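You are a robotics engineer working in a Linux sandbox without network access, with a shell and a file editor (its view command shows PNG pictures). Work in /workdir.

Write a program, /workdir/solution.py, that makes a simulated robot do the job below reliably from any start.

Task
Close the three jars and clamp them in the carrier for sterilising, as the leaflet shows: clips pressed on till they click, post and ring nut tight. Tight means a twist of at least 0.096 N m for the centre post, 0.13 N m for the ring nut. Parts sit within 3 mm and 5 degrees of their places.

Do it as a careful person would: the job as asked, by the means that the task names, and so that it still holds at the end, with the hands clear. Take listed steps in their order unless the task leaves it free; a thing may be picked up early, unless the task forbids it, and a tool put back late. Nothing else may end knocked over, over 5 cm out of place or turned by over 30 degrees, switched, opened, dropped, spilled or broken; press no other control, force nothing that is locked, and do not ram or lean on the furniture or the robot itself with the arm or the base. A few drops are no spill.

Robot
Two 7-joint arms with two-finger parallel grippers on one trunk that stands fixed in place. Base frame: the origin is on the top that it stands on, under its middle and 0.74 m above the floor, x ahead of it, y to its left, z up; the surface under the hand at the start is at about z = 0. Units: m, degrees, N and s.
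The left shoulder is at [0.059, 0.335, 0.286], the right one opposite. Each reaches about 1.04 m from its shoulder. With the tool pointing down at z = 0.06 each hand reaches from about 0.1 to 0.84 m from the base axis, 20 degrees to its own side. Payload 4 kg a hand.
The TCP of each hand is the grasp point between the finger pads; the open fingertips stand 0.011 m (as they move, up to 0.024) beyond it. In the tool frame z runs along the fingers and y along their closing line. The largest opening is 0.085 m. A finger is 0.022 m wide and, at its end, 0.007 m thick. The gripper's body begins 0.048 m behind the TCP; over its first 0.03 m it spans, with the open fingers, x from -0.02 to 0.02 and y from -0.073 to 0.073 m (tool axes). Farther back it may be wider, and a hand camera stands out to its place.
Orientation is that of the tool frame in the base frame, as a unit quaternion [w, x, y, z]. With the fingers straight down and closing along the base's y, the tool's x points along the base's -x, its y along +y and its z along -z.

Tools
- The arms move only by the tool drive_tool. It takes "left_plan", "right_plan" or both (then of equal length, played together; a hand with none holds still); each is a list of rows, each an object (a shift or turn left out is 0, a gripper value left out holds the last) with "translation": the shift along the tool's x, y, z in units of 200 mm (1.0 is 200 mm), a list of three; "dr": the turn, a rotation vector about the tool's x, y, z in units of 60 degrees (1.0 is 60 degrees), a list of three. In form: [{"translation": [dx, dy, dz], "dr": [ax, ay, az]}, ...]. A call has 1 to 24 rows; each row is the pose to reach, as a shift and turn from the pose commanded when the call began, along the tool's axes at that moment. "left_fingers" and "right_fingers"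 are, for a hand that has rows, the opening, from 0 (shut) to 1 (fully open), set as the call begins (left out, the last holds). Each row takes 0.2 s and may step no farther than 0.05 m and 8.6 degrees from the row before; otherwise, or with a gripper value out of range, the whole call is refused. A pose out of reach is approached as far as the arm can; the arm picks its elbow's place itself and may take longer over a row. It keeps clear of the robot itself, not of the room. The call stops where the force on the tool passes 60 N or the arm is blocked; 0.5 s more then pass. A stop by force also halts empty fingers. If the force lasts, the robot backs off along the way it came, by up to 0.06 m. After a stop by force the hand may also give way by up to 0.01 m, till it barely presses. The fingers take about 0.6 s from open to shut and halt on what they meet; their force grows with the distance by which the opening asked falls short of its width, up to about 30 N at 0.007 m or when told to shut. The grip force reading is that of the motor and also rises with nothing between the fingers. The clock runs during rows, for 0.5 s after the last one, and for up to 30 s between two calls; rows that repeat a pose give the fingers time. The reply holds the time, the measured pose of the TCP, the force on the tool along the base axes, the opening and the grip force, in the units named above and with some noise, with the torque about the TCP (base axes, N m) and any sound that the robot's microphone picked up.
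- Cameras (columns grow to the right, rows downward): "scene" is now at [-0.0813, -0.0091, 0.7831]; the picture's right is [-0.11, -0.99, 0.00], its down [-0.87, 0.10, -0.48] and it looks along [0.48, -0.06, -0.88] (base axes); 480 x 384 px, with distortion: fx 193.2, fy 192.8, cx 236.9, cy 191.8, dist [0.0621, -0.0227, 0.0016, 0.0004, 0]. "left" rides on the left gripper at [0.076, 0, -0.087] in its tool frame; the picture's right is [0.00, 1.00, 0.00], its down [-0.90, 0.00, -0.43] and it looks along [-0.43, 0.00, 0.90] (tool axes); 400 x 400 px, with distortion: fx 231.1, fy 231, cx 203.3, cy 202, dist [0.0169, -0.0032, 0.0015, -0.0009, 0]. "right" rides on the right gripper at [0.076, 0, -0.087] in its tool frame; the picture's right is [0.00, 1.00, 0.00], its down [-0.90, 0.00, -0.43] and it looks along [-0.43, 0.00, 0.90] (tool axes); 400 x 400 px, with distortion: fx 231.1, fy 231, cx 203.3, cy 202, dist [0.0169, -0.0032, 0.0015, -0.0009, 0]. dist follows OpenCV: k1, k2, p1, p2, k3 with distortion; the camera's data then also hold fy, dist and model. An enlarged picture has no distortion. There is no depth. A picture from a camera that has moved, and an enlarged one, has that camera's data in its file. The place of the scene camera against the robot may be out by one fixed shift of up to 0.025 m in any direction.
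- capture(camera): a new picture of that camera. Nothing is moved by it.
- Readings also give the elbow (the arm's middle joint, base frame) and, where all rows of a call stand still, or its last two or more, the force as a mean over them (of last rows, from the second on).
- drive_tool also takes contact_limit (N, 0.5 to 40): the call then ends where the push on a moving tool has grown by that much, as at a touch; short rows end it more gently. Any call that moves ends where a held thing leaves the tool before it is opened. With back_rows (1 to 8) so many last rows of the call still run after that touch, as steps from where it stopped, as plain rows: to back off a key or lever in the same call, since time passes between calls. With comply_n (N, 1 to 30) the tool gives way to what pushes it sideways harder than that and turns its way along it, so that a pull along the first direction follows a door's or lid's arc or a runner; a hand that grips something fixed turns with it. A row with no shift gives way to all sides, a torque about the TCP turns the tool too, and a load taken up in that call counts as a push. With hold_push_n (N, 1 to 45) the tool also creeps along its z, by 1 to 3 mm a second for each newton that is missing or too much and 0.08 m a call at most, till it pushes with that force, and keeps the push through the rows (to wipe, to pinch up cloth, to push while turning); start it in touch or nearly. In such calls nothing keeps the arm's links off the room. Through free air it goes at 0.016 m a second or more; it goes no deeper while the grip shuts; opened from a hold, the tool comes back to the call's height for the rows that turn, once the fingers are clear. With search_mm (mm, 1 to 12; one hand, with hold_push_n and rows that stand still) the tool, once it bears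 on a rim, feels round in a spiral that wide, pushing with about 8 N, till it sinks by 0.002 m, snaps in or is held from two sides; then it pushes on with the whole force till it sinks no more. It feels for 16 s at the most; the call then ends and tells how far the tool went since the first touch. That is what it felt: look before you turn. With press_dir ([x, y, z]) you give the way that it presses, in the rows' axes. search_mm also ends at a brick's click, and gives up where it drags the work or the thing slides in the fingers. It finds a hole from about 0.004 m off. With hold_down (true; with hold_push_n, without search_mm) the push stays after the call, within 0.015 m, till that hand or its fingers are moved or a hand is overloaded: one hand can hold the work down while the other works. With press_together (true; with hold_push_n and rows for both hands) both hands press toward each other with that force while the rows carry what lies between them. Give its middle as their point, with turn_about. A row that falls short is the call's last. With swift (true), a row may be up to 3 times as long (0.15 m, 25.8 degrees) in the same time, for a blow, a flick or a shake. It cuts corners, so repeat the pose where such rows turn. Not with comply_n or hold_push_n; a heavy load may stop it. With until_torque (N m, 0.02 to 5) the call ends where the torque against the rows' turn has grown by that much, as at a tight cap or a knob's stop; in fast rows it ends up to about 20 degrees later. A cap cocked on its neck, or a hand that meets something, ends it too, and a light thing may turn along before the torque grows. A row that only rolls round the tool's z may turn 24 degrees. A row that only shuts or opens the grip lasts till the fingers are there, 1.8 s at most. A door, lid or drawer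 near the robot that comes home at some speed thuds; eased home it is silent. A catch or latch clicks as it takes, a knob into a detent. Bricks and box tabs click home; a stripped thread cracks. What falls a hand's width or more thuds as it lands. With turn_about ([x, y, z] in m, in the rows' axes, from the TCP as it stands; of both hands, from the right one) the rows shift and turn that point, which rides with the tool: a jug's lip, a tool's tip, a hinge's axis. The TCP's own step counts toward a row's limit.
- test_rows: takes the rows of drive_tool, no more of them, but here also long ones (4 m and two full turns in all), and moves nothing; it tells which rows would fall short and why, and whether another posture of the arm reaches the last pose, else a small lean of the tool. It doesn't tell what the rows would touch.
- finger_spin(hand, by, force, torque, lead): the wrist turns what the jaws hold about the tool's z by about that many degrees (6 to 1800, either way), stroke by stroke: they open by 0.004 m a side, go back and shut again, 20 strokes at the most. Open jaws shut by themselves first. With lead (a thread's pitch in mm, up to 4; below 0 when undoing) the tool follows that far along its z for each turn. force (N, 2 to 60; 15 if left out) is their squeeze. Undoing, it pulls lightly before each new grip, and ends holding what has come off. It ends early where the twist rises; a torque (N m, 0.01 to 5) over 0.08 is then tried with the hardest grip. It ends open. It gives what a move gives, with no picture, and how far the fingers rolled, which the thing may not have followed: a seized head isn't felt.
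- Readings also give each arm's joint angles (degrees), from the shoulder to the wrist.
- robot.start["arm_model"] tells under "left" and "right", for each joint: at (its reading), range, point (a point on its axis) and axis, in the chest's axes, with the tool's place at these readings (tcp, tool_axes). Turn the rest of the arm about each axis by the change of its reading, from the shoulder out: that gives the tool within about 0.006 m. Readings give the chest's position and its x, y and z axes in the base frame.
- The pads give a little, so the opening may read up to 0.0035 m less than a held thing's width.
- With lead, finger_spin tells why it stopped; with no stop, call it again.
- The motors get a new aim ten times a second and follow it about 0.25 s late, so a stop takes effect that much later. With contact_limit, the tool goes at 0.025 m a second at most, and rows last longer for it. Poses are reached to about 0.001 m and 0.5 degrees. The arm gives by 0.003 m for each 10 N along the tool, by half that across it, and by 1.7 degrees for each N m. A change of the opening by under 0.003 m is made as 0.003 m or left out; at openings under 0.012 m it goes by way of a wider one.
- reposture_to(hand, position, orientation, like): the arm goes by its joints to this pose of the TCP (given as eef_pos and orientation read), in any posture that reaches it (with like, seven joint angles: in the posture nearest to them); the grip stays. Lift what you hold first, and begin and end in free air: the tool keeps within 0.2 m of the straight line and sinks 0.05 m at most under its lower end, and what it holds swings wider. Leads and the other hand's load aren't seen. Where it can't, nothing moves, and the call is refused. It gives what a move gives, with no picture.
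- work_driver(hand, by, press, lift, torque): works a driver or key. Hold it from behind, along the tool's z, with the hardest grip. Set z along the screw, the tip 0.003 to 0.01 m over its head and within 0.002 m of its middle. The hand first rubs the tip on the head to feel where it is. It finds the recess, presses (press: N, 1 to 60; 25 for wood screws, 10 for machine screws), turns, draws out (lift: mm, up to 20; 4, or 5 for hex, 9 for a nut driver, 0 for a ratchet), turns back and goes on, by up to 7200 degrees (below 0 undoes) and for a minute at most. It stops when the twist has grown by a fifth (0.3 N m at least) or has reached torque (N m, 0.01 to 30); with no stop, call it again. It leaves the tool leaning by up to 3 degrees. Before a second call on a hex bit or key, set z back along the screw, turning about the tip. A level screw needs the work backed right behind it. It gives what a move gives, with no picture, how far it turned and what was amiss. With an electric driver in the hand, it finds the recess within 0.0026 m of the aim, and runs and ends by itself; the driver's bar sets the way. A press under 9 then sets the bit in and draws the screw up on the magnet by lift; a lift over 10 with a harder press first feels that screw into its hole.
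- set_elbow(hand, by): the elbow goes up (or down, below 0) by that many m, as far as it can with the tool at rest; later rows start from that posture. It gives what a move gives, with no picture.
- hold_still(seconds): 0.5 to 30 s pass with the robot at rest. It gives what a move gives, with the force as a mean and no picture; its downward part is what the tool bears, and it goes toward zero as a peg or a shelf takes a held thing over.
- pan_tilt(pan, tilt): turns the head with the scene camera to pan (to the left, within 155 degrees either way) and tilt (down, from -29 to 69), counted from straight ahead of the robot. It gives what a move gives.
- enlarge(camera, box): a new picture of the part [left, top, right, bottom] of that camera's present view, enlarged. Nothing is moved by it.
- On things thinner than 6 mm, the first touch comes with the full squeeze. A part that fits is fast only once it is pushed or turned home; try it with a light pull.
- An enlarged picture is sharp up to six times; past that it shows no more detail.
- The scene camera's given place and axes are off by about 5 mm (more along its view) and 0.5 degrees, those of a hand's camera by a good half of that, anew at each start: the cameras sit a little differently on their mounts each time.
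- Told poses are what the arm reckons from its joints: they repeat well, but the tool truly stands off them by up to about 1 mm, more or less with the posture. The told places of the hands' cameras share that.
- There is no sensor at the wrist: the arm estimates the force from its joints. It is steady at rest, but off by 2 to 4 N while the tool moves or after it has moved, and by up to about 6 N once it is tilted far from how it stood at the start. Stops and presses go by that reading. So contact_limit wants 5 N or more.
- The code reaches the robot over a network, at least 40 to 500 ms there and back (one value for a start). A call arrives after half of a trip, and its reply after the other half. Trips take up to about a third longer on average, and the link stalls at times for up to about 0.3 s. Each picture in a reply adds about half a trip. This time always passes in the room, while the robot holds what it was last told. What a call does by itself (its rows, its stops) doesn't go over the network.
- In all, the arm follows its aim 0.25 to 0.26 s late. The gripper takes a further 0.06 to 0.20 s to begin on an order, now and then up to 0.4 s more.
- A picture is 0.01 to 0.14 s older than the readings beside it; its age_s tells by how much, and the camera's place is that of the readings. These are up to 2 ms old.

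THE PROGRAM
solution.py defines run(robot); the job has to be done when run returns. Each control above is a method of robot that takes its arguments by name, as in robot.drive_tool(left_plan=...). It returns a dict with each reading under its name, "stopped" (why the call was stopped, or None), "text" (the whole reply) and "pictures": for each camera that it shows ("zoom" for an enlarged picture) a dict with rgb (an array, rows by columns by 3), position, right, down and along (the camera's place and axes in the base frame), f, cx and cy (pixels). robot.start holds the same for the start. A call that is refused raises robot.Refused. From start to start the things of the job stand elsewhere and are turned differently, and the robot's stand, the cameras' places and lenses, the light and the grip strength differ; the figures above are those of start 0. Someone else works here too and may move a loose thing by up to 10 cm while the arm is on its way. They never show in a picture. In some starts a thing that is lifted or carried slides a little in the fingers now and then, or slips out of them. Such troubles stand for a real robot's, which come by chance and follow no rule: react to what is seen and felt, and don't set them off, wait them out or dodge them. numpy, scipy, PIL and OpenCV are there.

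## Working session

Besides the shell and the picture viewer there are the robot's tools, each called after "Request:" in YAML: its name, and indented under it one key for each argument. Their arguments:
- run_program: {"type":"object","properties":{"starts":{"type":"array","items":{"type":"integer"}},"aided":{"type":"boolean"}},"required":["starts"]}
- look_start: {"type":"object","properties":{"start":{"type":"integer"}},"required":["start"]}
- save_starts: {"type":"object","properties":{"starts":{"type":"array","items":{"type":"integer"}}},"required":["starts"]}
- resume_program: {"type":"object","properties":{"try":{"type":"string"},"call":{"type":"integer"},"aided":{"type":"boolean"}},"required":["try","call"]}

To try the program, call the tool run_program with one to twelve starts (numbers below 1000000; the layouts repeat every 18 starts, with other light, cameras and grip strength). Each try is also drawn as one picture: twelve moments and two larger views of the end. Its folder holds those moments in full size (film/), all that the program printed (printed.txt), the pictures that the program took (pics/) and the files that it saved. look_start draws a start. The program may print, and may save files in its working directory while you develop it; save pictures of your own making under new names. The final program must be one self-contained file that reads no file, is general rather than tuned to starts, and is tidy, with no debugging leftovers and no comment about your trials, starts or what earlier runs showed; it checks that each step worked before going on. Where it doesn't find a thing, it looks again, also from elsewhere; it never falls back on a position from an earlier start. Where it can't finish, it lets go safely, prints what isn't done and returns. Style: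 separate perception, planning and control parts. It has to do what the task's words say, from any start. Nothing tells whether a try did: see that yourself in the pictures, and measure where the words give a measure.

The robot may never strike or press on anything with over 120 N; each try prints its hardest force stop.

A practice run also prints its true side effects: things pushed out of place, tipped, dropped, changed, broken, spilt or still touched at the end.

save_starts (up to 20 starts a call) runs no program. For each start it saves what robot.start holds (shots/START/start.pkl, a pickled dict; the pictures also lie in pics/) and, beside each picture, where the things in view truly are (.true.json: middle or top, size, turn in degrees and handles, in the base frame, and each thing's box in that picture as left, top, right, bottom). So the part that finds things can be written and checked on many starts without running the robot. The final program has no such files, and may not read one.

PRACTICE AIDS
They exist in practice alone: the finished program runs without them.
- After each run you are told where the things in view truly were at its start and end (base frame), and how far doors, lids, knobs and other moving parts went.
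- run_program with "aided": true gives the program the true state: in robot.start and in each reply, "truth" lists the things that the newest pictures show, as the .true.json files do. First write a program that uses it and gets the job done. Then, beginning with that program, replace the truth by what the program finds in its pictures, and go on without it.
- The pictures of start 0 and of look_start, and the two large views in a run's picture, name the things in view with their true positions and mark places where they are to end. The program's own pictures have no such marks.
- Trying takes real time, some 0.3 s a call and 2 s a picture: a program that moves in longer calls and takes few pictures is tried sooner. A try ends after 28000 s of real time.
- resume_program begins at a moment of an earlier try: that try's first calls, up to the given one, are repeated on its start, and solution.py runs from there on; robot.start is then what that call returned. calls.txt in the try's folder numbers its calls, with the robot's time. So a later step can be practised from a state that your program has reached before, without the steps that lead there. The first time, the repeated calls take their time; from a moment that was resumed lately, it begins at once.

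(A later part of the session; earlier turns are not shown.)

```bash
cd /workdir && cat src/42_space.py src/44_views.py
```

```text
# ======================================================================================
# Planning: free space and routes
# ======================================================================================

FULL_OPENING = 0.085


def fingertip(opening):
    """How far the fingertips stand beyond the TCP; they swing forward as they close."""
    link = 57.15 * MM
    sine = opening / (2 * link) - 0.094
    return 11 * MM + link * (np.sqrt(1 - sine ** 2) - 0.759)


def hand_solids(opening):
    """The gripper with its camera and wrist, in the tool frame."""
    half, tip = opening / 2 / MM, fingertip(opening) / MM
    extents = [((-25, 25), (-40, 40), (-48, -75)), ((-39, 39), (-42, 42), (-72, -300)),
               ((-60, 0), (-20, 20), (-80, -140)), ((50, 102), (-26, 26), (-76, -135)), ((0, 88), (-47, 47), (-130, -200))]
    for side in (1, -1):
        extents += [((-11, 11), (side * half, side * (half + 7.5)), (tip, tip - 38)),
                    ((-8, 8), (side * half, side * (half + 14)), (tip - 4, tip - 34)),
                    ((-15, 15), (side * half, side * (half + 34)), (tip - 31, tip - 48)),
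                    ((-20, 20), (side * max(half - 14, 0), side * max(half + 34, 60)), (tip - 44, -60)),
                    ((-20, 20), (0, side * max(half + 34, 69)), (-48, -105))]
    return [Box(*e, scale=MM) for e in extents]


def towel_solid(board):
    return Box((-0.305, 0), (-0.415, -0.45), (0.42, 0.75), board)


def booth_solids(board):
    """The furniture round the work board, whose frame lies on the table under the board's middle."""
    leaflet = board @ shift(0.155, 0, 0) @ turn(Y, 36)
    return [Box((-0.21, 0.45), (-0.388, -0.42), (0, 1.0), board),  # side wall
            Box((-0.21, -0.16), (-0.372, -0.425), (0, 1.0), board),  # its front post
            Box((-0.64, 0), (-0.405, -0.455), (0.705, 0.765), board),  # towel rail
            Box((-0.64, -0.58), (-0.41, -0.45), (0.71, 1.5), board),  # its stay
            Box((0.365, 0.45), (-0.44, 0.65), (0, 1.0), board),  # back wall
            Box((-0.30, 0.45), (-0.46, 0.65), (0.96, 1.1), board),  # roof
            Box((0, 0.2), (-0.39, 0.075), (0, 0.34), leaflet),
            Box((0.01, 0.26), (0.37, 0.62), (0, 0.08), board)]  # cloth


MAST = [Box((-0.15, 0.07), (-0.055, 0.055), (0, 0.06)), Box((-0.2, 0.04), (-0.04, 0.04), (0, 0.9)),
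        Box((-0.28, -0.02), (-0.12, 0.12), (0.72, 1.0))]


class Load:
    """What a hand is like as it moves: its opening, and the part in it with its pose in the tool frame."""

    def __init__(self, opening, part=None, hold=None):
        self.opening, self.part, self.hold = opening, part, hold
        self.solids = hand_solids(opening)
        self.corners = np.concatenate([solid.corners() for solid in self.solids])
        self.cargo = carry(hold, part.kind.outline) if part else np.zeros((0, 3))


class Workspace:
    """Everything that an arm has to keep clear of."""

    LINK_BALLS = [(1, 3, share, 0.058) for share in (0.25, 0.45, 0.65, 0.85)] + [(1, 3, 1.0, 0.072)] \
        + [(3, 5, share, 0.052) for share in (0.25, 0.5, 0.75)] + [(3, 5, 1.0, 0.06), (5, 6, 0.5, 0.047), (5, 6, 1.0, 0.044)]
    HAND_BALLS = [(0, 0, -0.1, 0.055), (0, 0, -0.02, 0.055), (0, 0.04, -0.06, 0.04), (0, -0.04, -0.06, 0.04),
                  (0.08, 0, -0.11, 0.055)]

    def __init__(self, arms, board):
        self.arms, self.parts = arms, []
        self.unexplored = [Box((-0.22, 0.3), (-0.39, 0.39), (0, 0.14), board)]
        self.columns = [Box((x - 0.06, x + 0.06), (y - 0.07, y + 0.07), (0, z + 0.06))
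                        for x, y, z in (arm.kinematics.shoulder for arm in arms)]
        self.furnish(board)

    def furnish(self, board):
        self.board, self.towel = board, towel_solid(board)
        self.furniture = MAST + booth_solids(board)
        self.ground = [Box((-1.2, 1.2), (-1.4, 1.4), (-1, 0)), Box(*BOARD.extents, board)]

    def furniture_room(self, points, radii=0.0):
        """The clearance from the furniture. The towel yields, so brushing it counts as tight but not as blocked."""
        towel = self.towel.distance(points) - radii
        towel = np.where(towel < 0.01, 0.005 + 0.005 * np.exp(np.minimum(towel - 0.01, 0) / 0.02), towel)
        return np.minimum(nearest(self.furniture + self.unexplored, points) - radii, towel)

    def balls(self, arm, postures):
        """The tool's poses, and spheres that cover the arm's links and then its hand."""
        tool, points, _ = arm.kinematics.forward(postures)
        links = [points[:, a] + share * (points[:, b] - points[:, a]) for a, b, share, _ in self.LINK_BALLS]
        hand = np.array(self.HAND_BALLS)
        centres = np.concatenate([np.stack(links, 1), carry(tool, hand[:, :3])], 1)
        return tool, centres, np.r_[[ball[3] for ball in self.LINK_BALLS], hand[:, 3]]

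    def arm_room(self, arm, postures):
        """The clearance of the arm's links from the furniture and the parts, and of all of it from the robot."""
        _, centres, radii = self.balls(arm, postures)
        count = len(self.LINK_BALLS)
        solids = self.ground + [part.bounds() for part in self.standing()]
        room = np.min([(nearest(solids, centres[:, :count]) - radii[:count]).min(1),
                       self.furniture_room(centres[:, :count], radii[:count]).min(1),
                       (nearest(self.columns, centres[:, 7:]) - radii[7:]).min(1)], axis=0)
        for other in self.arms:
            if other is not arm:
                spacing = norm(centres[:, :, None] - self.balls(other, other.posture[None])[1][0])
                room = np.minimum(room, (spacing - radii - radii[:, None]).min((1, 2)) - 0.02)
        own = norm(centres[:, count:, None] - centres[:, None, :4]) - radii[:4] - radii[count:, None]
        return np.minimum(room, own.min((1, 2)))

    def standing(self, without=()):
        return [part for part in self.parts if not (part.held or part.lost or part in without)]

    def hand_room(self, tools, load, without=()):
        """The clearance of the hand alone at each of a stack of tool poses; the level ground needs least margin."""
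        corners = carry(tools, load.corners)
        room = np.minimum(self.furniture_room(corners) - 2 * MM, nearest(self.ground, corners) + 2 * MM).min(1)
        for part in self.standing(without):
            near = np.flatnonzero(nearest(load.solids, carry(inverse(tools), part.middle())) < part.kind.radius + 0.03)
            if len(near):
                points = carry(inverse(tools[near]) @ part.pose, part.kind.surface)
                room[near] = np.minimum(room[near], nearest(load.solids, points).min(1))
        return np.minimum(room, 0.03)

    def cargo_room(self, tools, load):
        if not load.part:
            return np.full(len(tools), np.inf)
        points = carry(tools, load.cargo)
        solids = self.ground + [solid for part in self.standing() for solid in part.placed(part.kind.solids)]
        return np.minimum(nearest(solids, points), self.furniture_room(points)).min(1)

    def room(self, arm, postures, load):
        tools = arm.kinematics.forward(postures)[0]
        return np.min([self.arm_room(arm, postures), self.hand_room(tools, load), self.cargo_room(tools, load)], axis=0)


def keeps_clear(room, margin):
    """Whether a way keeps a margin. It may begin or end with less, if it gets no worse than there."""
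    if room.min() >= margin:
        return True
    tight = np.flatnonzero(room < margin)
    lead = tight[tight == np.arange(len(tight))]
    tail = tight[tight == len(room) - len(tight) + np.arange(len(tight))]
    return (len(np.union1d(lead, tail)) == len(tight)
            and all(room[run].min() > min(room[end], room[-1]) - 2 * MM for run, end in ((lead, 0), (tail, -1)) if len(run)))


class Router:
    """Finds ways for one arm. A route is a list of ("rows", poses) and ("joints", posture)."""

    MARGIN = 0.012
    SWING_MARGIN = 0.018
    WEIGHTS = np.array([1, 1, 0.8, 0.8, 0.4, 0.4, 0.1])
    SLACK = 7
    LIFTS = (0.19, 0.25, 0.32)
    LOADED_LIFTS = (0.0, 0.11, 0.14, 0.17, 0.2, 0.23, 0.26, 0.32)

    def __init__(self, arm, space):
        self.arm, self.space, self.kinematics = arm, space, arm.kinematics
        self.random = np.random.default_rng(0)

    def able_for(self, postures, legs):
        """The cost of starting the short straight legs of a job from each posture; infinite if it fails."""
        if not len(postures):
            return np.zeros(0)
        trace, able = self.kinematics.follow(postures, polyline([legs[0], *legs], step=0.03))
        room = self.space.arm_room(self.arm, trace.reshape(-1, 7)).reshape(trace.shape[:2]).min(1)
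        slack = self.kinematics.slack(trace).min(1)
        cost = 3 * np.maximum(0, 25 - slack) + 3000 * np.maximum(0, 0.035 - room) + 100 * (postures[:, 5] < -10)
        return np.where(able & (slack > self.SLACK) & (room > 0.005), cost, np.inf)

    def effort(self, pose, start):
        """A quick guess at the cost of reaching a pose from a posture, and the posture that would be taken."""
        postures = self.kinematics.postures(pose, swivel_step=18)
        if not len(postures):
            return np.inf, None
        slack, room = self.kinematics.slack(postures), self.space.arm_room(self.arm, postures)
        cost = (np.abs(postures - start).max(1) + 3 * np.maximum(0, 25 - slack) + 3000 * np.maximum(0, 0.035 - room)
                + 100 * (postures[:, 5] < -10))
        cost[(slack < self.SLACK + 1) | (room < 0.006)] = np.inf
        return cost.min(), postures[cost.argmin()]

    @staticmethod
    def raised(pose, height):
        return shift(0, 0, max(0, height - pose[2, 3])) @ pose

    def straight(self, start, path, load):
        """The posture in which a path of poses ends, or None if it is not free."""
        trace, able = self.kinematics.follow(start[None], path)
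        trace = np.r_[start[None], trace[0]]
        slack = self.kinematics.slack(trace)
        if not able[0] or slack.min() < min(self.SLACK, slack[0] - 0.5):
            return None
        share = np.array([0, 1 / 3, 2 / 3])[:, None]
        fine = np.r_[(trace[:-1, None] + share * np.diff(trace, axis=0)[:, None]).reshape(-1, 7), trace[-1:]]
        return trace[-1] if keeps_clear(self.space.room(self.arm, fine, load), self.MARGIN) else None

    def by_rows(self, legs, load):
        here, goal = self.arm.aim, legs[0]
        near = norm(here[:2, 3] - goal[:2, 3]) < 0.05
        lifts = self.LOADED_LIFTS if load.part or near else self.LIFTS
        options = []
        for extra, height in itertools.product((0, -1, 1), np.unique(np.maximum(lifts, min(here[2, 3], goal[2, 3])))):
            top, over = self.raised(here, height), self.raised(goal, height)
            rise = line(here, top) if height > here[2, 3] else []
            fall = line(over, goal) if height > goal[2, 3] else []
            options.append(np.array([*rise, *line(top, over, extra_turns=extra), *fall]))
        for path in sorted(options, key=lambda path: len(path) + 100 * path[:, 2, 3].max()):
            end = self.straight(self.arm.posture, path, load) if len(path) < 70 else None
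            if end is not None and self.able_for(end[None], legs)[0] < 110:
                return [("rows", path)]
        return None

    def swing_is_free(self, a, b, load):
        postures = np.linspace(a, b, int(np.abs(b - a).max() / 3) + 2)
        return keeps_clear(self.space.room(self.arm, postures, load), self.SWING_MARGIN)

    def swings(self, start, goal, load, patience):
        """Postures that lead from start to goal by free joint moves (two random trees that meet)."""
        if self.swing_is_free(start, goal, load):
            return [goal]
        trees = [[[start]], [[goal]]]
        for attempt in range(patience):
            aim = start + self.random.uniform() * (goal - start) + self.random.normal(0, min(30 + attempt, 80), 7)
            aim = np.clip(aim, self.kinematics.low + 10, self.kinematics.high - 10)
            ends = []
            for tree in trees[::1 if attempt % 2 else -1]:
                way = min(tree, key=lambda way: norm((way[-1] - aim) * self.WEIGHTS))
                reached = self.free_stretch(way[-1], aim, load)
                if reached is None:
                    break
                tree.append(way + [reached])
                ends.append(aim := reached)
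            if len(ends) == 2 and np.allclose(*ends):
                return self.shortened(trees[0][-1] + trees[1][-1][-2::-1], load)
        return None

    def free_stretch(self, a, b, load):
        """The farthest posture on the way from a to b that a free joint move reaches, if it is worth the move."""
        postures = np.linspace(a, b, int(np.abs(b - a).max() / 3) + 2)
        room = self.space.room(self.arm, postures, load)
        tight = np.flatnonzero(room < min(room[0] - 0.5 * MM, self.SWING_MARGIN))
        good = np.flatnonzero(room[:tight[0] if len(tight) else None] > self.SWING_MARGIN + 2 * MM)
        return postures[good[-1]] if len(good) and good[-1] > 2 else None

    def shortened(self, postures, load):
        for _ in range(8 * len(postures)):
            first, last = np.sort(self.random.uniform(0, len(postures) - 1, 2))
            i, j = int(first), int(last)
            a = postures[i] + (first - i) * (postures[i + 1] - postures[i])
            b = postures[j] + (last - j) * (postures[j + 1] - postures[j])
            if j - i > 1 and self.space.room(self.arm, np.linspace(a, b, 40), load).min() > self.SWING_MARGIN:
                postures = postures[:i + 1] + [a, b] + postures[j + 1:]
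        kept = [0]
        while kept[-1] < len(postures) - 1:
            kept.append(next((j for j in range(len(postures) - 1, kept[-1] + 1, -1)
                              if self.swing_is_free(postures[kept[-1]], postures[j], load)), kept[-1] + 1))
        return [postures[index] for index in kept[1:]]

    def by_joints(self, legs, load, patience=40):
        start, route = self.arm.posture, []
        if self.arm.aim[2, 3] < 0.23:
            path = line(self.arm.aim, self.raised(self.arm.aim, 0.25))
            end = self.straight(start, path, load)
            if end is not None:
                start, route = end, [("rows", path)]
        for lift in (0.25, 0.0):
            above = self.raised(legs[0], lift)
            descent = line(above, legs[0])
            postures = self.kinematics.postures(above)
            cost = self.able_for(postures, [above, *legs]) + np.abs(postures - start).max(1)
            for index in np.argsort(cost)[:4]:
                if np.isfinite(cost[index]) and self.straight(postures[index], descent, load) is not None:
                    swings = self.swings(start, postures[index], load, patience)
                    if swings:
                        return route + [("joints", posture) for posture in swings] + [("rows", descent)]
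        return None

    def route(self, legs, load, patience=40):
        """A way to the first of some poses, arriving in a posture that can go on through the others."""
        return self.by_rows(legs, load) or self.by_joints(legs, load, patience)


# ======================================================================================
# Planning: views
# ======================================================================================

def slanted(azimuth, tilt):
    """The direction that leans from the vertical by tilt, towards azimuth."""
    return np.cos(np.radians(tilt)) * Z + np.sin(np.radians(tilt)) * heading(azimuth)


DIRECTIONS = np.array([Z] + [slanted(azimuth, tilt) for tilt, step in ((14, 45), (28, 30), (42, 30))
                             for azimuth in range(0, 360, step)])


def from_above(directions):
    return 5 * angle_between(directions, Z)


def apart_from(used):
    """A cost of viewing directions that prefers those far from the ones already used."""
    def cost(directions):
        return 7 * np.maximum(0, 48 - angle_between(directions[:, None], np.array(used)).min(1))
    return cost if len(used) else from_above


def view_poses(arm, target, radius, distance, direction_cost=from_above, yaws=range(0, 360, 30)):
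    """Tool poses from which the hand's camera sees a ball clear of the fingers, the best first."""
    half = np.degrees(np.arctan(radius / distance))
    aims = [turn(X, -up) @ turn(Y, -aside) @ inverse(arm.camera.mount)
            for up in {min(25, 39 - half), max(half - 5, 0)} for aside in ((0, 17, -17) if half < 20 else (0,))]
    space = arm.router.space
    others = [solid for part in space.standing() if norm(part.middle() - target) > 0.03
              for solid in part.placed(part.kind.solids)]
    rim = target + 0.5 * radius * np.array([X, Y, -X, -Y, 0 * Z])
    blocked = [hidden(rim, target + distance * direction, others, 0.2).mean() for direction in DIRECTIONS]
    poses, costs = [], []
    for direction, cost in zip(DIRECTIONS, direction_cost(DIRECTIONS) + 200 * np.array(blocked)):
        for yaw in yaws:
            poses += [frame(target + distance * direction, heading(yaw), -direction) @ aim for aim in aims]
            costs += [cost] * len(aims)
    poses = np.array(poses)
    costs = np.array(costs) + 1.5 * np.maximum(0, angle_between(poses[:, :3, 2], -Z) - 20)
    turns = np.degrees(Rotation.from_matrix(poses[:, :3, :3] @ arm.aim[:3, :3].T).magnitude())
    order = np.argsort(costs + 0.7 * turns + 100 * norm(poses[:, :3, 3] - arm.aim[:3, 3]))
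    order = order[arm.kinematics.within_reach(poses[order])]
    for batch in np.array_split(order, len(order) // 30 + 1):
        batch = batch[space.hand_room(poses[batch], arm.load) > 0.02] if len(batch) else batch
        efforts = np.array([arm.router.effort(pose, arm.posture)[0] for pose in poses[batch]])
        ranked = np.argsort(0.7 * efforts + costs[batch])[:3]
        yield from (poses[batch[index]] for index in ranked if np.isfinite(efforts[index]))
```

```bash
cd /workdir && cat src/46_grips.py src/50_arm.py; cat dev/dbg.py; ls dev tools runs
```

```text
# ======================================================================================
# Planning: grips
# ======================================================================================

DOWN = np.diag([-1.0, 1, -1, 1])
BACK_OFF = 0.045


def backed_off(tool, distance=BACK_OFF):
    return tool @ shift(0, 0, -distance)


def lifted(pose, height):
    return shift(0, 0, height) @ pose


def pitch(tools):
    return angle_between(tools[..., :3, 2], -Z)


class Grip:
    """A way to hold a kind of part: the tool's pose in the part's frame, and the width between the pads.

    seats tells whether the part can be fitted to its place with this grip.
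    """

    def __init__(self, fingertips, width, seats, cost):
        self.pose, self.width, self.seats, self.cost = backed_off(fingertips, fingertip(width)), width, seats, cost
        self.opening = min(width + 12 * MM, FULL_OPENING)

    def suits(self, kind):
        """Whether only the pads touch the part, and nothing does on the way in."""
        stages = [(self.width + 1 * MM, 0)] + [(self.opening, back) for back in (0, 0.01, 0.02, 0.03)]
        return all(nearest(hand_solids(opening), carry(inverse(backed_off(self.pose, back)), kind.surface)).min() > 0
                   for opening, back in stages)


def grip_family(width, tips, turns=range(0, 360, 15), axes=np.eye(4), seats=False, cost=0):
    """Grips from above some axes, closing along their y and turned about their z.

    Each tip gives the tool's lean towards x and the x and z of the fingertips; lengths are in millimetres.
    """
    return [Grip(axes @ turn(Z, angle) @ shift(x * MM, 0, z * MM) @ turn(Y, lean) @ DOWN, width * MM, seats, cost)
            for angle in turns for lean, x, z in tips]


def both_ways(*tips):
    return [(side * lean, side * x, z) for lean, x, z in tips for side in ((1, -1) if lean else (1,))]


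ALONG_X, ALONG_Y = (90, 270), (0, 180)
GRIP_FAMILIES = {
    POST: grip_family(18, [(0, 0, 70)], seats=True) + grip_family(18, [(35, 1, 66), (45, 0, 66), (55, -1, 66), (90, -7, 55)]),
    JAR: grip_family(62, [(0, 0, 58)], seats=True) + grip_family(62, both_ways((15, 0, 59)), seats=True, cost=40)
    + grip_family(55, [(40, 0, 20), (47, -3, 22), (55, -5, 26)] + both_ways((70, -8, 30), (90, -8, 36), (110, -8, 40))),
    SEAL: grip_family(10, [(0, 44.5, -4), (-15, 45.1, -1.2), (-25, 45.5, 0.6)], (0,), seats=True)
    + grip_family(10, [(0, -44.5, -4), (15, -45.1, -1.2), (25, -45.5, 0.6)], (180,), seats=True, cost=60),
    LID: grip_family(61.4, both_ways((0, 0, 2), (15, 0, 4.5), (25, 0, 6.2)), seats=True),
    CLIP: grip_family(18, [(0, 0, 28.8)], ALONG_X, seats=True)
    + grip_family(68, both_ways((35, 3.5, 12), (45, 2.3, 12), (55, 0.8, 13), (70, -1.7, 16), (90, -5.5, 15), (110, -1.7, 16)), ALONG_X)
    + grip_family(18, both_ways((35, 3.5, 32.3), (45, 2.3, 34.8), (90, -5.5, 40.5)), ALONG_X, cost=40)
    + grip_family(14, both_ways((0, 0, 20), (15, 0, 21), (30, 0, 22)), ALONG_Y)
    + [grip for side in (1, -1) for grip in grip_family(
        14, both_ways((0, 0, -5.5), (15, 0, -2.7), (28, 0, -0.4)), ALONG_Y, shift(0, 0, 33 * MM) @ turn(X, side * 90))],
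    HOLDER: grip_family(28, both_ways((0, 0, 5.5), (15, 0, 8.2)), seats=True),
    NUT: grip_family(6.4, [(0, 0, 19)], ALONG_Y, seats=True) + grip_family(6.4, both_ways((25, 0, 32)), ALONG_Y)
    + grip_family(27.8, both_ways((75, -3, 7.5), (90, -6, 7), (105, -4, 6)), range(0, 360, 10)),
}
SAFE_LEANS = {NUT: (0, 12, 22), JAR: (0, 10)}


@functools.cache
def grips_for(kind):
    return [grip for grip in GRIP_FAMILIES[kind] if grip.suits(kind)]


# ======================================================================================
# Control: one arm
# ======================================================================================

def read_pose(position, orientation):
    pose = shift(position)
    pose[:3, :3] = Rotation.from_quat(np.roll(orientation, -1)).as_matrix()
    return pose


class Link:
    """The connection to the robot; it keeps the newest readings."""

    def __init__(self, robot):
        self.robot, self.readings = robot, robot.start

    def call(self, name, **arguments):
        reply = getattr(self.robot, name)(**arguments)
        if "left_eef_pos" in reply:
            self.readings = reply
        return reply


class Arm:
    """Moves one arm. aim is the pose last commanded, tool the pose last measured."""

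    MAX_ROWS = 24

    def __init__(self, link, side):
        self.link, self.side = link, side
        start = link.robot.start
        chest = frame(start["chest position"], *start["chest axes"][1:])
        self.kinematics = Kinematics(start["arm_model"][side], chest)
        self.aim = self.tool
        self.load = Load(FULL_OPENING)
        self.camera = Camera(side, start["pictures"][side], self.tool)
        self.router = None

    def reading(self, name):
        return np.array(self.link.readings[f"{self.side}_{name}"])

    @property
    def tool(self):
        return read_pose(self.reading("eef_pos"), self.reading("orientation"))

    @property
    def posture(self):
        return self.reading("joint angles")

    @property
    def opening(self):
        return float(self.reading("opening"))

    @property
    def force(self):
        return self.reading("wrist_force")

    def drive(self, poses, opening=None, **options):
        """Runs through poses as rows and returns the last reply."""
        for first in range(0, len(poses), self.MAX_ROWS):
            batch = poses[first:first + self.MAX_ROWS]
            options[f"{self.side}_plan"] = [
                {"translation": (carry(inverse(self.aim), pose[:3, 3]) / 0.2).tolist(),
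                 "dr": (turn_vector(self.aim, pose) / 60).tolist()} for pose in batch]
            if opening is not None:
                options[f"{self.side}_fingers"] = float(np.clip(opening / FULL_OPENING, 0, 1))
            reply = self.link.call("drive_tool", **options)
            self.aim = batch[-1]
            distance, angle = gap(self.aim, self.tool)
            if reply["stopped"] or "hold_push_n" in options or distance > 4 * MM or angle > 2:
                self.aim = self.tool
            if reply["stopped"]:
                break
        return reply

    def move(self, pose, step=0.04, settle=0, **options):
        return self.drive(list(line(self.aim, pose, step)) + [pose] * settle, **options)

    def stay(self, rows=2, **options):
        return self.drive([self.aim] * rows, **options)

    def swing(self, posture):
        """Goes to a posture by the joints, in stretches short enough to be taken as planned."""
        start = self.posture
        count = int(np.abs((posture - start) * [1, 1, 1, 1, 1, 1, 0.25]).max() / 35) + 1
        for between in np.linspace(start, posture, count + 1)[1:]:
            pose = self.kinematics.forward(between[None])[0][0]
            quaternion = np.roll(Rotation.from_matrix(pose[:3, :3]).as_quat(), 1)
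            try:
                reply = self.link.call("reposture_to", hand=self.side, position=pose[:3, 3].tolist(),
                                       orientation=quaternion.tolist(), like=between.tolist())
            except self.link.robot.Refused as refusal:
                raise Setback(f"the {self.side} arm could not change its posture: {refusal}") from refusal
            self.aim = self.tool if reply["stopped"] else pose
            if reply["stopped"] or np.abs(self.posture - between).max() > 20:
                raise Setback(f"the {self.side} arm did not take the planned posture")

    def travel(self, route, opening=None):
        for how, where in route:
            if how == "joints":
                self.swing(where)
                continue
            reply = self.drive(where, opening)
            if reply["stopped"] or gap(self.aim, where[-1])[0] > 6 * MM:
                raise Setback(f"the {self.side} arm stopped on its way: {reply['stopped']}")

    def go(self, *legs, patience=40):
        """Goes to the first pose, in a posture from which the others can be reached in turn."""
        route = self.router.route(legs, self.load, patience)
        if not route:
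            raise Setback(f"no free way for the {self.side} arm")
        self.travel(route)

    def true_up(self, pose):
        """Takes out the small error with which the arm has come to rest."""
        for _ in range(2):
            distance, angle = gap(pose, self.tool)
            if distance < 0.45 * MM and angle < 0.4:
                break
            self.aim = self.tool
            self.move(pose, settle=1)

    def set_opening(self, opening):
        self.stay(1, opening=opening)
        self.load = Load(opening)

    def shoot(self, target, radius):
        """A picture of a ball round a point, from where the hand is."""
        reply = self.link.call("enlarge", camera=self.side, box=self.camera.window(self.tool, target, radius))
        return Picture(reply["pictures"]["zoom"], self.camera, hand_solids(self.opening))

    def view(self, target, radius, distance, **wishes):
        """Brings the camera to a good place for a picture of a ball round a point, and takes it."""
        poses = list(itertools.islice(view_poses(self, target, radius, distance, **wishes), 6))
        for way, pose in itertools.product((self.router.by_rows, self.router.by_joints), poses):
            route = way([pose], self.load)
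            if route:
                self.travel(route)
                return self.shoot(target, radius)
        raise Setback(f"the {self.side} camera cannot get a view")


import pickle, time, json
ARM0={'left': {'at': [-8.98, 20.87, -49.32, 84.72, 15.86, 81.61, 139.18], 'range': [[-175.0, 175.0], [-126.0, 126.0], [-175.0, 175.0], [2.0, 145.0], [-175.0, 175.0], [-117.0, 117.0], [-175.0, 175.0]], 'point': [[0.06, 0.33, -0.1283], [0.0592, 0.3353, 0.0], [0.1322, 0.3533, 0.1966], [0.2024, 0.3602, 0.3949], [0.3548, 0.2207, 0.3664], [0.434, 0.1521, 0.351], [0.434, 0.1519, 0.1835]], 'axis': [[0.0, 0.0, -1.0], [-0.156, 0.9878, 0.0], [0.3518, 0.0556, 0.9344], [0.5982, 0.7544, -0.2701], [0.7493, -0.6461, -0.1452], [0.6531, 0.7573, 0.0003], [0.0008, -0.0003, -1.0]], 'slides': [False, False, False, False, False, False, False], 'tcp': [0.4341, 0.1519, 0.0415], 'tool_axes': [[-1.0, -0.0008, -0.0008], [-0.0008, 1.0, -0.0003], [0.0008, -0.0003, -1.0]]}, 'right': {'at': [-13.55, 13.18, -39.65, 98.28, 8.81, 71.7, 151.87], 'range': [[-175.0, 175.0], [-126.0, 126.0], [-175.0, 175.0], [2.0, 145.0], [-175.0, 175.0], [-117.0, 117.0], [-175.0, 175.0]], 'point': [[0.06, -0.33, -0.1283], [0.0587, -0.3352, 0.0], [0.1039, -0.3527, 0.2049], [0.1478, -0.3582, 0.4106], [0.3196, -0.2592, 0.3461], [0.4082, -0.2116, 0.3128], [0.4081, -0.2114, 0.1454]], 'axis': [[0.0, 0.0, 1.0], [0.2342, 0.9722, 0.0], [-0.2217, 0.0534, -0.9736], [-0.4236, 0.8941, 0.1455], [-0.8372, -0.4478, 0.314], [-0.4716, 0.8818, 0.0001], [0.0, -0.0001, 1.0]], 'slides': [False, False, False, False, False, False, False], 'tcp': [0.4081, -0.2114, 0.0033], 'tool_axes': [[-1.0, -0.0002, 0.0], [-0.0002, 1.0, 0.0001], [0.0, 0.0001, -1.0]]}}
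np.set_printoptions(precision=4,suppress=True,linewidth=200)
class Dbg:
    def __init__(s,robot,board=None):
        s.link=Link(robot); s.n=0
        if 'arm_model' not in robot.start:
            robot.start['arm_model']=ARM0
        call=s.link.call
        def counted(name,**k):
            s.n+=1; r=call(name,**k)
            if r.get('stopped') and 'contact_limit' not in k: print('   !! call',s.n,name,r['stopped'])
            return r
        s.link.call=counted
        s.L,s.R=Arm(s.link,'left'),Arm(s.link,'right')
        s.space=Workspace([s.L,s.R])
        for a in (s.L,s.R): a.router=Router(a,s.space)
        s.space.furnish(board if board is not None else shift(0.365,-0.055,0))
    def show(s,a,tag=''):
        r=s.link.readings
        extra=[l for l in r['text'].split('\n') if not l.startswith(('left','right','chest','head','time_s'))]
        print(f"[{r['time_s']}s] {tag} p={(a.tool[:3,3]*1000).round(1)} F={a.force} M={a.reading('moment')} o={a.opening} g={a.reading('gripper_force')} {extra or ''}")
    def zoom(s,a,P,rad):
        d=carry(inverse(a.tool),np.array(P,float))-np.array([0.076,0,-0.087])
        z=d@np.array([-0.4312,0,0.9023]); u=203+231*d[1]/z; v=202+231*(d@np.array([-0.9023,0,-0.4312]))/z; k=231*rad/z
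        u=np.clip(u,min(k,200),400-min(k,200)); v=np.clip(v,min(k,200),400-min(k,200))
        return s.link.call('enlarge',camera=a.side,box=[int(max(0,u-k)),int(max(0,v-k)),int(min(u+k,400)),int(min(v+k,400))])
    def look(s,a,P,yaw,pitch,dist,rad):
        T=ori([0,0,0],yaw,pitch); T[:3,3]=np.array(P)-T[:3,:3]@(np.array([0.076,0,-0.087])+dist*np.array([-0.4312,0,0.9023]))
        a.go(T); return s.zoom(a,P,rad)
    def tr(s,name,cam='scene',r=None,near=None):
        r=r or s.link.call('capture',camera=cam); out=[t for t in r.get('truth',[]) if name in t['name']]
        
        if near is not None: out=sorted(out,key=lambda t:norm(np.array(t['centre'])-near))[:1]
        print('   TRUE',name,[(t['centre'],t['size'],t.get('yaw'),t.get('tilt'),t.get('foot_top_z')) for t in out]); return out
    def see(s,a,name,P,rad=0.05):
        return s.tr(name,r=s.zoom(a,P,rad),near=np.array(P))
def ori(p,yaw,pitch=0):
    return shift(np.array(p,float))@turn(Z,yaw)@turn(Y,-pitch)@np.diag([-1.,1,-1,1])
def up(T,d): return shift(0,0,d)@T
dev:
dbg.py
e1.py
e2.py
e3.py
e4.py
e5.py
e6.py
e7.py
e8.py
lib0.py

runs:
002_start1
003_start0
004_start0
005_start0
006_start0
006_start1
006_start13
006_start5
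007_start0
008_start0
009_start0
010_start0
011_start0
012_start0
013_start18
013_start19
013_start20
013_start21
013_start22
013_start23
013_start24
013_start25
013_start26

tools:
cam.py
data.py
fitik.py
mock.py
mont.py
t1.py
truths.py
viz.py
```

```bash
cd /workdir && cat tools/mock.py tools/truths.py tools/data.py tools/viz.py tools/mont.py; cat dev/e8.py; cat /tmp/g.py; ls shots v | head -120
```

```text
"""Kinematic stand-in for the robot: python3 tools/mock.py START"""
import pickle,sys,time,numpy as np
from scipy.spatial.transform import Rotation
class Mock:
    class Refused(Exception): pass
    def __init__(s,start,G,verbose=False):
        s.G=G; s.start=pickle.load(open(f'/workdir/shots/{start}/start.pkl','rb')); s.t=0; s.verbose=verbose; s.calls=0
        import json
        import truths; s.start['truth']=truths.things(start)
        s.k={h:G['Kinematics'](s.start['arm_model'][h],G['shift'](s.start['chest position'])) for h in('left','right')}
        s.q={h:np.array(s.start[h+'_joint angles']) for h in s.k}; s.open={h:0.085 for h in s.k}
        s.aim={h:s.k[h].forward(s.q[h][None])[0][0] for h in s.k}
    def reply(s,dt):
        s.t+=dt; s.calls+=1; r={'stopped':None,'text':'','time_s':round(s.t,1),'pictures':{},'truth':s.start['truth']}
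        for h in s.k:
            T=s.k[h].forward(s.q[h][None])[0][0]
            r.update({h+'_eef_pos':T[:3,3].round(4).tolist(),h+'_orientation':np.roll(Rotation.from_matrix(T[:3,:3]).as_quat(),1).round(3).tolist(),h+'_joint angles':s.q[h].round(1).tolist(),h+'_opening':s.open[h],h+'_wrist_force':[0,0,0],h+'_moment':[0,0,0],h+'_gripper_force':0})
        return r
    def drive_tool(s,**k):
        for h in s.k:
            if h+'_plan' in k:
                rows=k[h+'_plan']; assert 1<=len(rows)<=24; prev=s.aim[h]; A=prev
                for row in rows:
                    T=A@s.G['twist'](np.r_[np.array(row['translation'])*0.2,np.radians(np.array(row['dr'])*60)])
                    d,a=s.G['gap'](prev,T)
                    if d>0.05 or a>8.6: raise s.Refused(f'step {d} {a}')
                    for _ in range(4): s.q[h]=s.k[h].nudge(s.q[h][None],T)[0][0]
                    if s.k[h].slack(s.q[h])<0: print('MOCK joint limit',h,s.q[h].round())
                    prev=T
                s.aim[h]=prev
                if h+'_fingers' in k: s.open[h]=k[h+'_fingers']*0.085
                if s.verbose: print('   drive',h,len(rows),s.q[h].round())
        return s.reply(0.8+0.2*len(rows))
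    def reposture_to(s,hand,position,orientation,like):
        d=np.abs(s.q[hand]-like).max(); s.q[hand]=np.array(like); s.aim[hand]=s.k[hand].forward(s.q[hand][None])[0][0]
        if s.verbose: print('   swing',hand,s.q[hand].round())
        return s.reply(1+d/19)
    def enlarge(s,camera,box):
        d=dict(s.start['pictures'][camera])
        if camera!='scene':
            G=s.G; T0=s.k[camera].forward(np.array([s.start[camera+'_joint angles']]))[0][0]
            C=s.k[camera].forward(s.q[camera][None])[0][0]@np.linalg.inv(T0)@G['told_pose'](d)
            d.update(position=C[:3,3],right=C[:3,0],down=C[:3,1],along=C[:3,2])
        s.t+=0.4; return {'pictures':{'zoom':d},'truth':s.start['truth']}
    def __getattr__(s,n): return lambda **k: s.reply(0.5)
if __name__=='__main__':
    G={}; exec(compile(open('/workdir/solution.py').read(),'solution.py','exec'),G)
    m=Mock(int(sys.argv[1]),G,len(sys.argv)>2); t=time.time(); G['run'](m); print('MOCK done: cpu %.1f sim %.0f calls %d'%(time.time()-t,m.t,m.calls))
"""All things per layout, merged over the pictures of the saved starts."""
import json,glob,numpy as np
def things(start):
    out=[]
    for f in sorted(glob.glob(f'/workdir/shots/{start%18}/pics/*.true.json')):
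        for t in json.load(open(f))['things']:
            if not any(o['name']==t['name'] and np.allclose(o['centre'],t['centre'],atol=0.002) for o in out): out.append(t)
    return out
if __name__=='__main__':
    from collections import Counter
    for s in range(18): print(s,dict(Counter(t['name'].split()[-1] for t in things(s))))
"""Loads the pictures of a look-only run as Picture objects."""
import json,glob,re,sys,numpy as np
from PIL import Image
def source(upto='99'):
    G={}
    for f in sorted(glob.glob('/workdir/src/*.py')):
        if f.split('/')[-1][:2]<=upto: exec(compile(open(f).read(),f,'exec'),G)
    return G
def read(f):
    d=json.load(open(f.replace('.png','.json'))); d['rgb']=np.array(Image.open(f).convert('RGB')); return d
def load(G,run):
    J=json.load(open(run+'/log.json')); files=sorted(glob.glob(run+'/pics/*zoom.png'))
    assert len(files)==len(J['log']),(run,len(files),len(J['log']))
    cams={s:G['Camera'](s,read(f'{run}/pics/000_{s}.png')) for s in('left','right','scene')}
    for s in('left','right'): cams[s].mount=np.array(J['mounts'][s])
    for f,e in zip(files,J['log']):
        e['file']=f; e['pic']=G['Picture'](read(f),cams[e['side']],G['hand_solids'](e['opening']) if 'opening' in e else ())
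    J['cams']=cams; J['board']=np.array(J['board'])
    return J
RUNS=sorted(r for r in glob.glob('/workdir/runs/01[34]_start*') if glob.glob(r+'/log.json'))
def truth_pose(G,t):
    """pose of an untilted or flat-lying part from its truth entry (None if not determined)"""
    shift,turn,Z,X=G['shift'],G['turn'],G['Z'],G['X']; n=t['name'].split()[-1]; c=np.array(t['centre'])
    if t['tilt']==0:
        z={'seal':0.018}.get(n,0.01 if t['foot_top_z'][0]>0.005 else 0)
        if n=='holder':
            R=turn(Z,t['yaw']-90); return shift(c[0],c[1],z)@R@shift(*HOLDER_OFF,0)
        return shift(c[0],c[1],z)@turn(Z,t['yaw']-90 if n=='seal' else t['yaw'])
    if n=='clip' and t['tilt']==90: return shift(c[0],c[1],0.017)@turn(Z,t['yaw'])@turn(X,90)@shift(0,0,-0.02)
HOLDER_OFF=(-0.0128,0)
def groups(J):
    out={}
    for e in J['log']:
        if 'truth' in e: out.setdefault((e['tag'],tuple(e['truth']['centre'])),[]).append(e)
    return out
def calibrate_left(G,J):
    S=G['Kind']('s',[G['moved'](s,G['shift'](x,0,0)) for x in(-0.096,0,0.096) for s in G['SEAL'].solids],360)
    g=J['board']@G['shift'](0.0037,0.29,0.018)@G['turn'](G['Z'],180)
    return G['Fit'](S,g,[e['pic'] for e in J['log'] if e['tag']=='seal'],G['leeway']((1,1,0.2),0.1),(0.004,0.003,0.002,0.001,0.0006,0.0004),calibrate=True)
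def calibrated(G,run):
    """loads a run and calibrates both hand cameras on the carrier"""
    J=load(G,run); g=J['board']@G['shift'](0.04,0,0.01)@G['turn'](G['Z'],60); J['carrier']={}
    for s in('left','right'):
        J['carrier'][s]=G['Fit'](G['CARRIER'],g,[e['pic'] for e in J['log'] if e['tag']=='carrier' and e['side']==s],G['leeway']((5,5,0.2),(0.1,0.1,5)),(0.004,0.003,0.002,0.001,0.0006,0.0004),calibrate=True)
    return J
import numpy as np,cv2
from PIL import Image
def overlay(G,fit,k=2,gamma=1.3,pictures=None):
    ims=[]
    for t in fit.traces:
        miss,w=t.match(fit.pose,0.0004)
        im=(255*(t.picture.rgb/255)**(1/gamma)).astype(np.uint8); im=cv2.resize(im,None,fx=k,fy=k,interpolation=cv2.INTER_CUBIC)
        for p,ww in zip(t.pixels,w):
            cv2.circle(im,tuple(int(round(v*16)) for v in (p+0.5)*k-0.5),int(16*1.2),(0,255,255) if ww>0.35 else (255,0,255),-1,cv2.LINE_AA,4)
        ims.append(Image.fromarray(im))
    return ims
def rz(G,traces_poses,rr,zr,res=0.1):
    """mean strength of circular edges about the part's z axis, over views: rows z (top down), columns r"""
    rs=np.arange(*rr,res)*1e-3; zs=np.arange(zr[1],zr[0],-res)*1e-3; acc=np.zeros((len(zs),len(rs))); n=0
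    for t,pose in traces_poses:
        cam=t.picture.pose@G['shift'](*t.offset,0)
        for a in np.radians(np.arange(0,360,6)):
            o=np.array([np.cos(a),np.sin(a),0]); P=rs[None,:,None]*o+zs[:,None,None]*np.array([0,0,1.])
            W=P@pose[:3,:3].T+pose[:3,3]; px=t.picture.project(W,cam); m=W[len(zs)//2,len(rs)//2]
            al=G['unit'](t.picture.project(m+1e-3*pose[:3,:3]@np.array([-o[1],o[0],0]),cam)-t.picture.project(m,cam))
            s=t.picture.contrast(px,np.tile([-al[1],al[0]],(len(zs),1))); acc+=s/(s+10); n+=1
    acc/=n; acc=(acc-acc.min())/(acc.max()-acc.min())
    im=Image.fromarray((255*acc).astype(np.uint8)).convert('RGB')
    from PIL import ImageDraw; d=ImageDraw.Draw(im,'RGBA')
    for r in range(int(np.ceil(rr[0]/5)*5),int(rr[1]),5): x=(r-rr[0])/res; d.line([(x,0),(x,im.height)],fill=(0,255,255,50)); d.text((x+1,0),str(r),fill=(255,255,0))
    for z in range(int(np.ceil(zr[0]/5)*5),int(zr[1]),5): y=(zr[1]-z)/res; d.line([(0,y),(im.width,y)],fill=(0,255,255,50)); d.text((0,y),str(z),fill=(255,255,0))
    from scipy import ndimage
    pk=np.argwhere((acc==ndimage.maximum_filter(acc,int(1.2/res)))&(acc>0.35))
    return im,[(round(rs[j]*1e3,1).item(),round(zs[i]*1e3,1).item(),round(acc[i,j],2).item()) for i,j in sorted(pk,key=lambda p:-acc[tuple(p)])[:14]]
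def circle_report(G,kind,fits,circles,span=(2.0,2.5),res=0.1,place=(np.eye(4),),out=None):
    """for each (r,z): where, near it, do the visible samples find the strongest edge?"""
    import copy
    ims=[]
    for r,z in circles:
        dr=np.arange(-span[0],span[0]+1e-9,res)*1e-3; dz=np.arange(-span[1],span[1]+1e-9,res)*1e-3; acc=np.zeros((len(dz),len(dr))); n=0
        for f in fits:
          for pl in place:
            o=G['spokes'](r*1e-3,max(r*1e-3/5,1e-3)); k=copy.copy(kind); k.edges=G['edge_rows'](pl,r*1e-3*o+[0,0,z*1e-3],np.cross([0,0,1.],o))
            for t0 in f.traces:
                t=G['Trace'](k,f.pose,t0.picture); t.offset=t0.offset
                if len(t.edges)<3: continue
                t.project(f.pose); ax=f.pose[:3,2]; rad=np.cross(t.edges[:,3:6]@f.pose[:3,:3].T,ax)
                P=t.points[:,None,None]+dr[None,None,:,None]*rad[:,None,None]+dz[None,:,None,None]*ax
                s=t.picture.contrast(t.picture.project(P,t.camera).reshape(len(P),-1,2),t.normals); acc+=(s/(s+12)).sum(0).reshape(acc.shape); n+=len(P)
        acc/=max(n,1); i,j=np.unravel_index(acc.argmax(),acc.shape)
        print('  circle',r,z,'-> %.1f %.1f strength %.2f (now %.2f, floor %.2f) n=%d'%(r+dr[j]*1e3,z+dz[i]*1e3,acc.max(),acc[len(dz)//2,len(dr)//2],np.median(acc),n))
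        ims.append(Image.fromarray((255*((acc-acc.min())/(np.ptp(acc)+1e-9))**1.5)[::-1].astype(np.uint8)).resize((acc.shape[1]*4,acc.shape[0]*4)).convert('RGB'))
    return ims
import sys
from PIL import Image, ImageDraw
def mont(files,out,cols=2,scale=1.0,label=True):
    ims=[Image.open(f).convert('RGB') for f in files]
    ims=[i.resize((int(i.width*scale),int(i.height*scale)),Image.LANCZOS) for i in ims]
    w=max(i.width for i in ims);h=max(i.height for i in ims)
    rows=(len(ims)+cols-1)//cols
    M=Image.new('RGB',(w*cols,h*rows))
    d=ImageDraw.Draw(M)
    for k,i in enumerate(ims):
        M.paste(i,((k%cols)*w,(k//cols)*h))
        if label:
            p=files[k].split('/')
            d.text(((k%cols)*w+3,(k//cols)*h+3),(p[-3] if len(p)>2 else '')+'/'+p[-1],fill=(255,255,0))
    M.save(out)
if __name__=='__main__':
    mont(sys.argv[4:],sys.argv[1],int(sys.argv[2]),float(sys.argv[3]))
KINDS={'jar':JAR,'seal':SEAL,'lid':LID,'holder':HOLDER,'clip':CLIP,'post':POST,'nut':NUT}
def rough(t):
    k=KINDS[t['name'].split()[-1]]
    if t['tilt']>45 or k in (CLIP,NUT,HOLDER):
        h=(t['foot_top_z'][1]-t['foot_top_z'][0])/MM
        k2=Kind(k.name,[Cylinder(k.radius/MM*0.9,(0,h))],0,spacing=0.004)
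        return Part(k2,shift(*t['centre'][:2],t['foot_top_z'][0]))
    return Part(k,shift(np.array(t['centre'])-k.middle))
def run(robot):
    post=[t for t in robot.start['truth'] if 'post' in t['name']][0]
    board=shift(post['centre'][0]+0.11,post['centre'][1]-0.07,0)
    b=Dbg(robot,board); L,R=b.L,b.R; log=[]; things=[]
    def note(r):
        for t in r.get('truth',[]):
            if t['name'].split()[-1] in KINDS and not any(o['name']==t['name'] and norm(np.array(o['centre'])-t['centre'])<0.004 for o in things):
                things.append(t); b.space.parts.append(rough(t))
    note(robot.start)
    call=b.link.call
    def spy(name,**k):
        r=call(name,**k)
        if name=='enlarge': note(r)
        return r
    b.link.call=spy
    def view(a,tag,*args,**k):
        try:
            p=a.view(*args,**k); log.append(dict(tag=tag,side=a.side,opening=a.opening,target=list(map(float,args[0])))); return p
        except Setback as e: print('FAIL',tag,args[0],e)
    b.link.call('enlarge',camera='scene',box=[120,70,370,270]); log.append(dict(tag='scene',side='scene'))
    park={L:ori(carry(board,[0.08,0.42,0.33]),150),R:ori(carry(board,[0.03,-0.25,0.36]),180)}
    C=carry(board,[0.04,0,0.02])
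    R.go(park[R],patience=600); print('parked',b.link.readings['time_s'])
    for a,sign in((L,1),(R,-1)):
        used=[]
        for yaws in ([0,30,-30],[90*sign,120*sign,60*sign],[180,150,210],[-90*sign,-60*sign,-120*sign]):
            p=view(a,'carrier',C,0.105,0.23,direction_cost=apart_from(used[-2:]),yaws=yaws)
            if p: used.append(unit(p.pose[:3,3]-C))
        for x,y in ((0.19,0.093),(0,0.093),(-0.19,0.093),(-0.19,0.28),(0,0.28),(0.19,0.28)):
            view(a,'tile',carry(board,[x,y*sign,0.015]),0.15,0.34,yaws=(0,90,180,270))
        print(a.side,'survey',b.link.readings['time_s'])
        mine=[t for t in things if (t['centre'][1]-board[1,3]>0.03)==(a is L)]
        for t in sorted(mine,key=lambda t:(round(t['centre'][1]/0.12),t['centre'][0])):
            P=np.array(t['centre'])+np.random.normal(0,0.002,3); k=KINDS[t['name'].split()[-1]]; used=[]
            for _ in range(3):
                p=view(a,k.name,P,k.radius+0.015,0.19+max(0,k.radius-0.045),direction_cost=apart_from(used))
                if p: used.append(unit(p.pose[:3,3]-P)); log[-1]['truth']=t
        a.go(park[a]); print(a.side,'done',b.link.readings['time_s'])
    json.dump(dict(log=log,things=things,board=board.tolist(),mounts={a.side:a.camera.mount.tolist() for a in (L,R)}),open('log.json','w'))
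import sys,time; sys.path.insert(0,'/workdir/tools')
from data import *
t=time.time(); G=source('46'); globals().update({k:v for k,v in G.items() if not k.startswith('__')}); print('load',time.time()-t)
from collections import Counter
for k in GRIP_FAMILIES:
    t=time.time(); ok=grips_for(k); key=lambda g:(round(g.width*1e3),round(pitch(g.pose)*np.sign(g.pose[2,0]+1e-9)))
    a,b=Counter(map(key,GRIP_FAMILIES[k])),Counter(map(key,ok)); print(k.name,'%.1fs'%(time.time()-t),' '.join(f'{x}:{b[x]}/{a[x]}' for x in a))
shots:
0
1
10
11
12
13
14
15
16
17
2
22
3
36
37
38
39
4
40
41
42
43
44
45
46
47
48
49
5
50
51
52
53
57
6
7
8
9

v:
a.png
b.png
c.png
t.png
```

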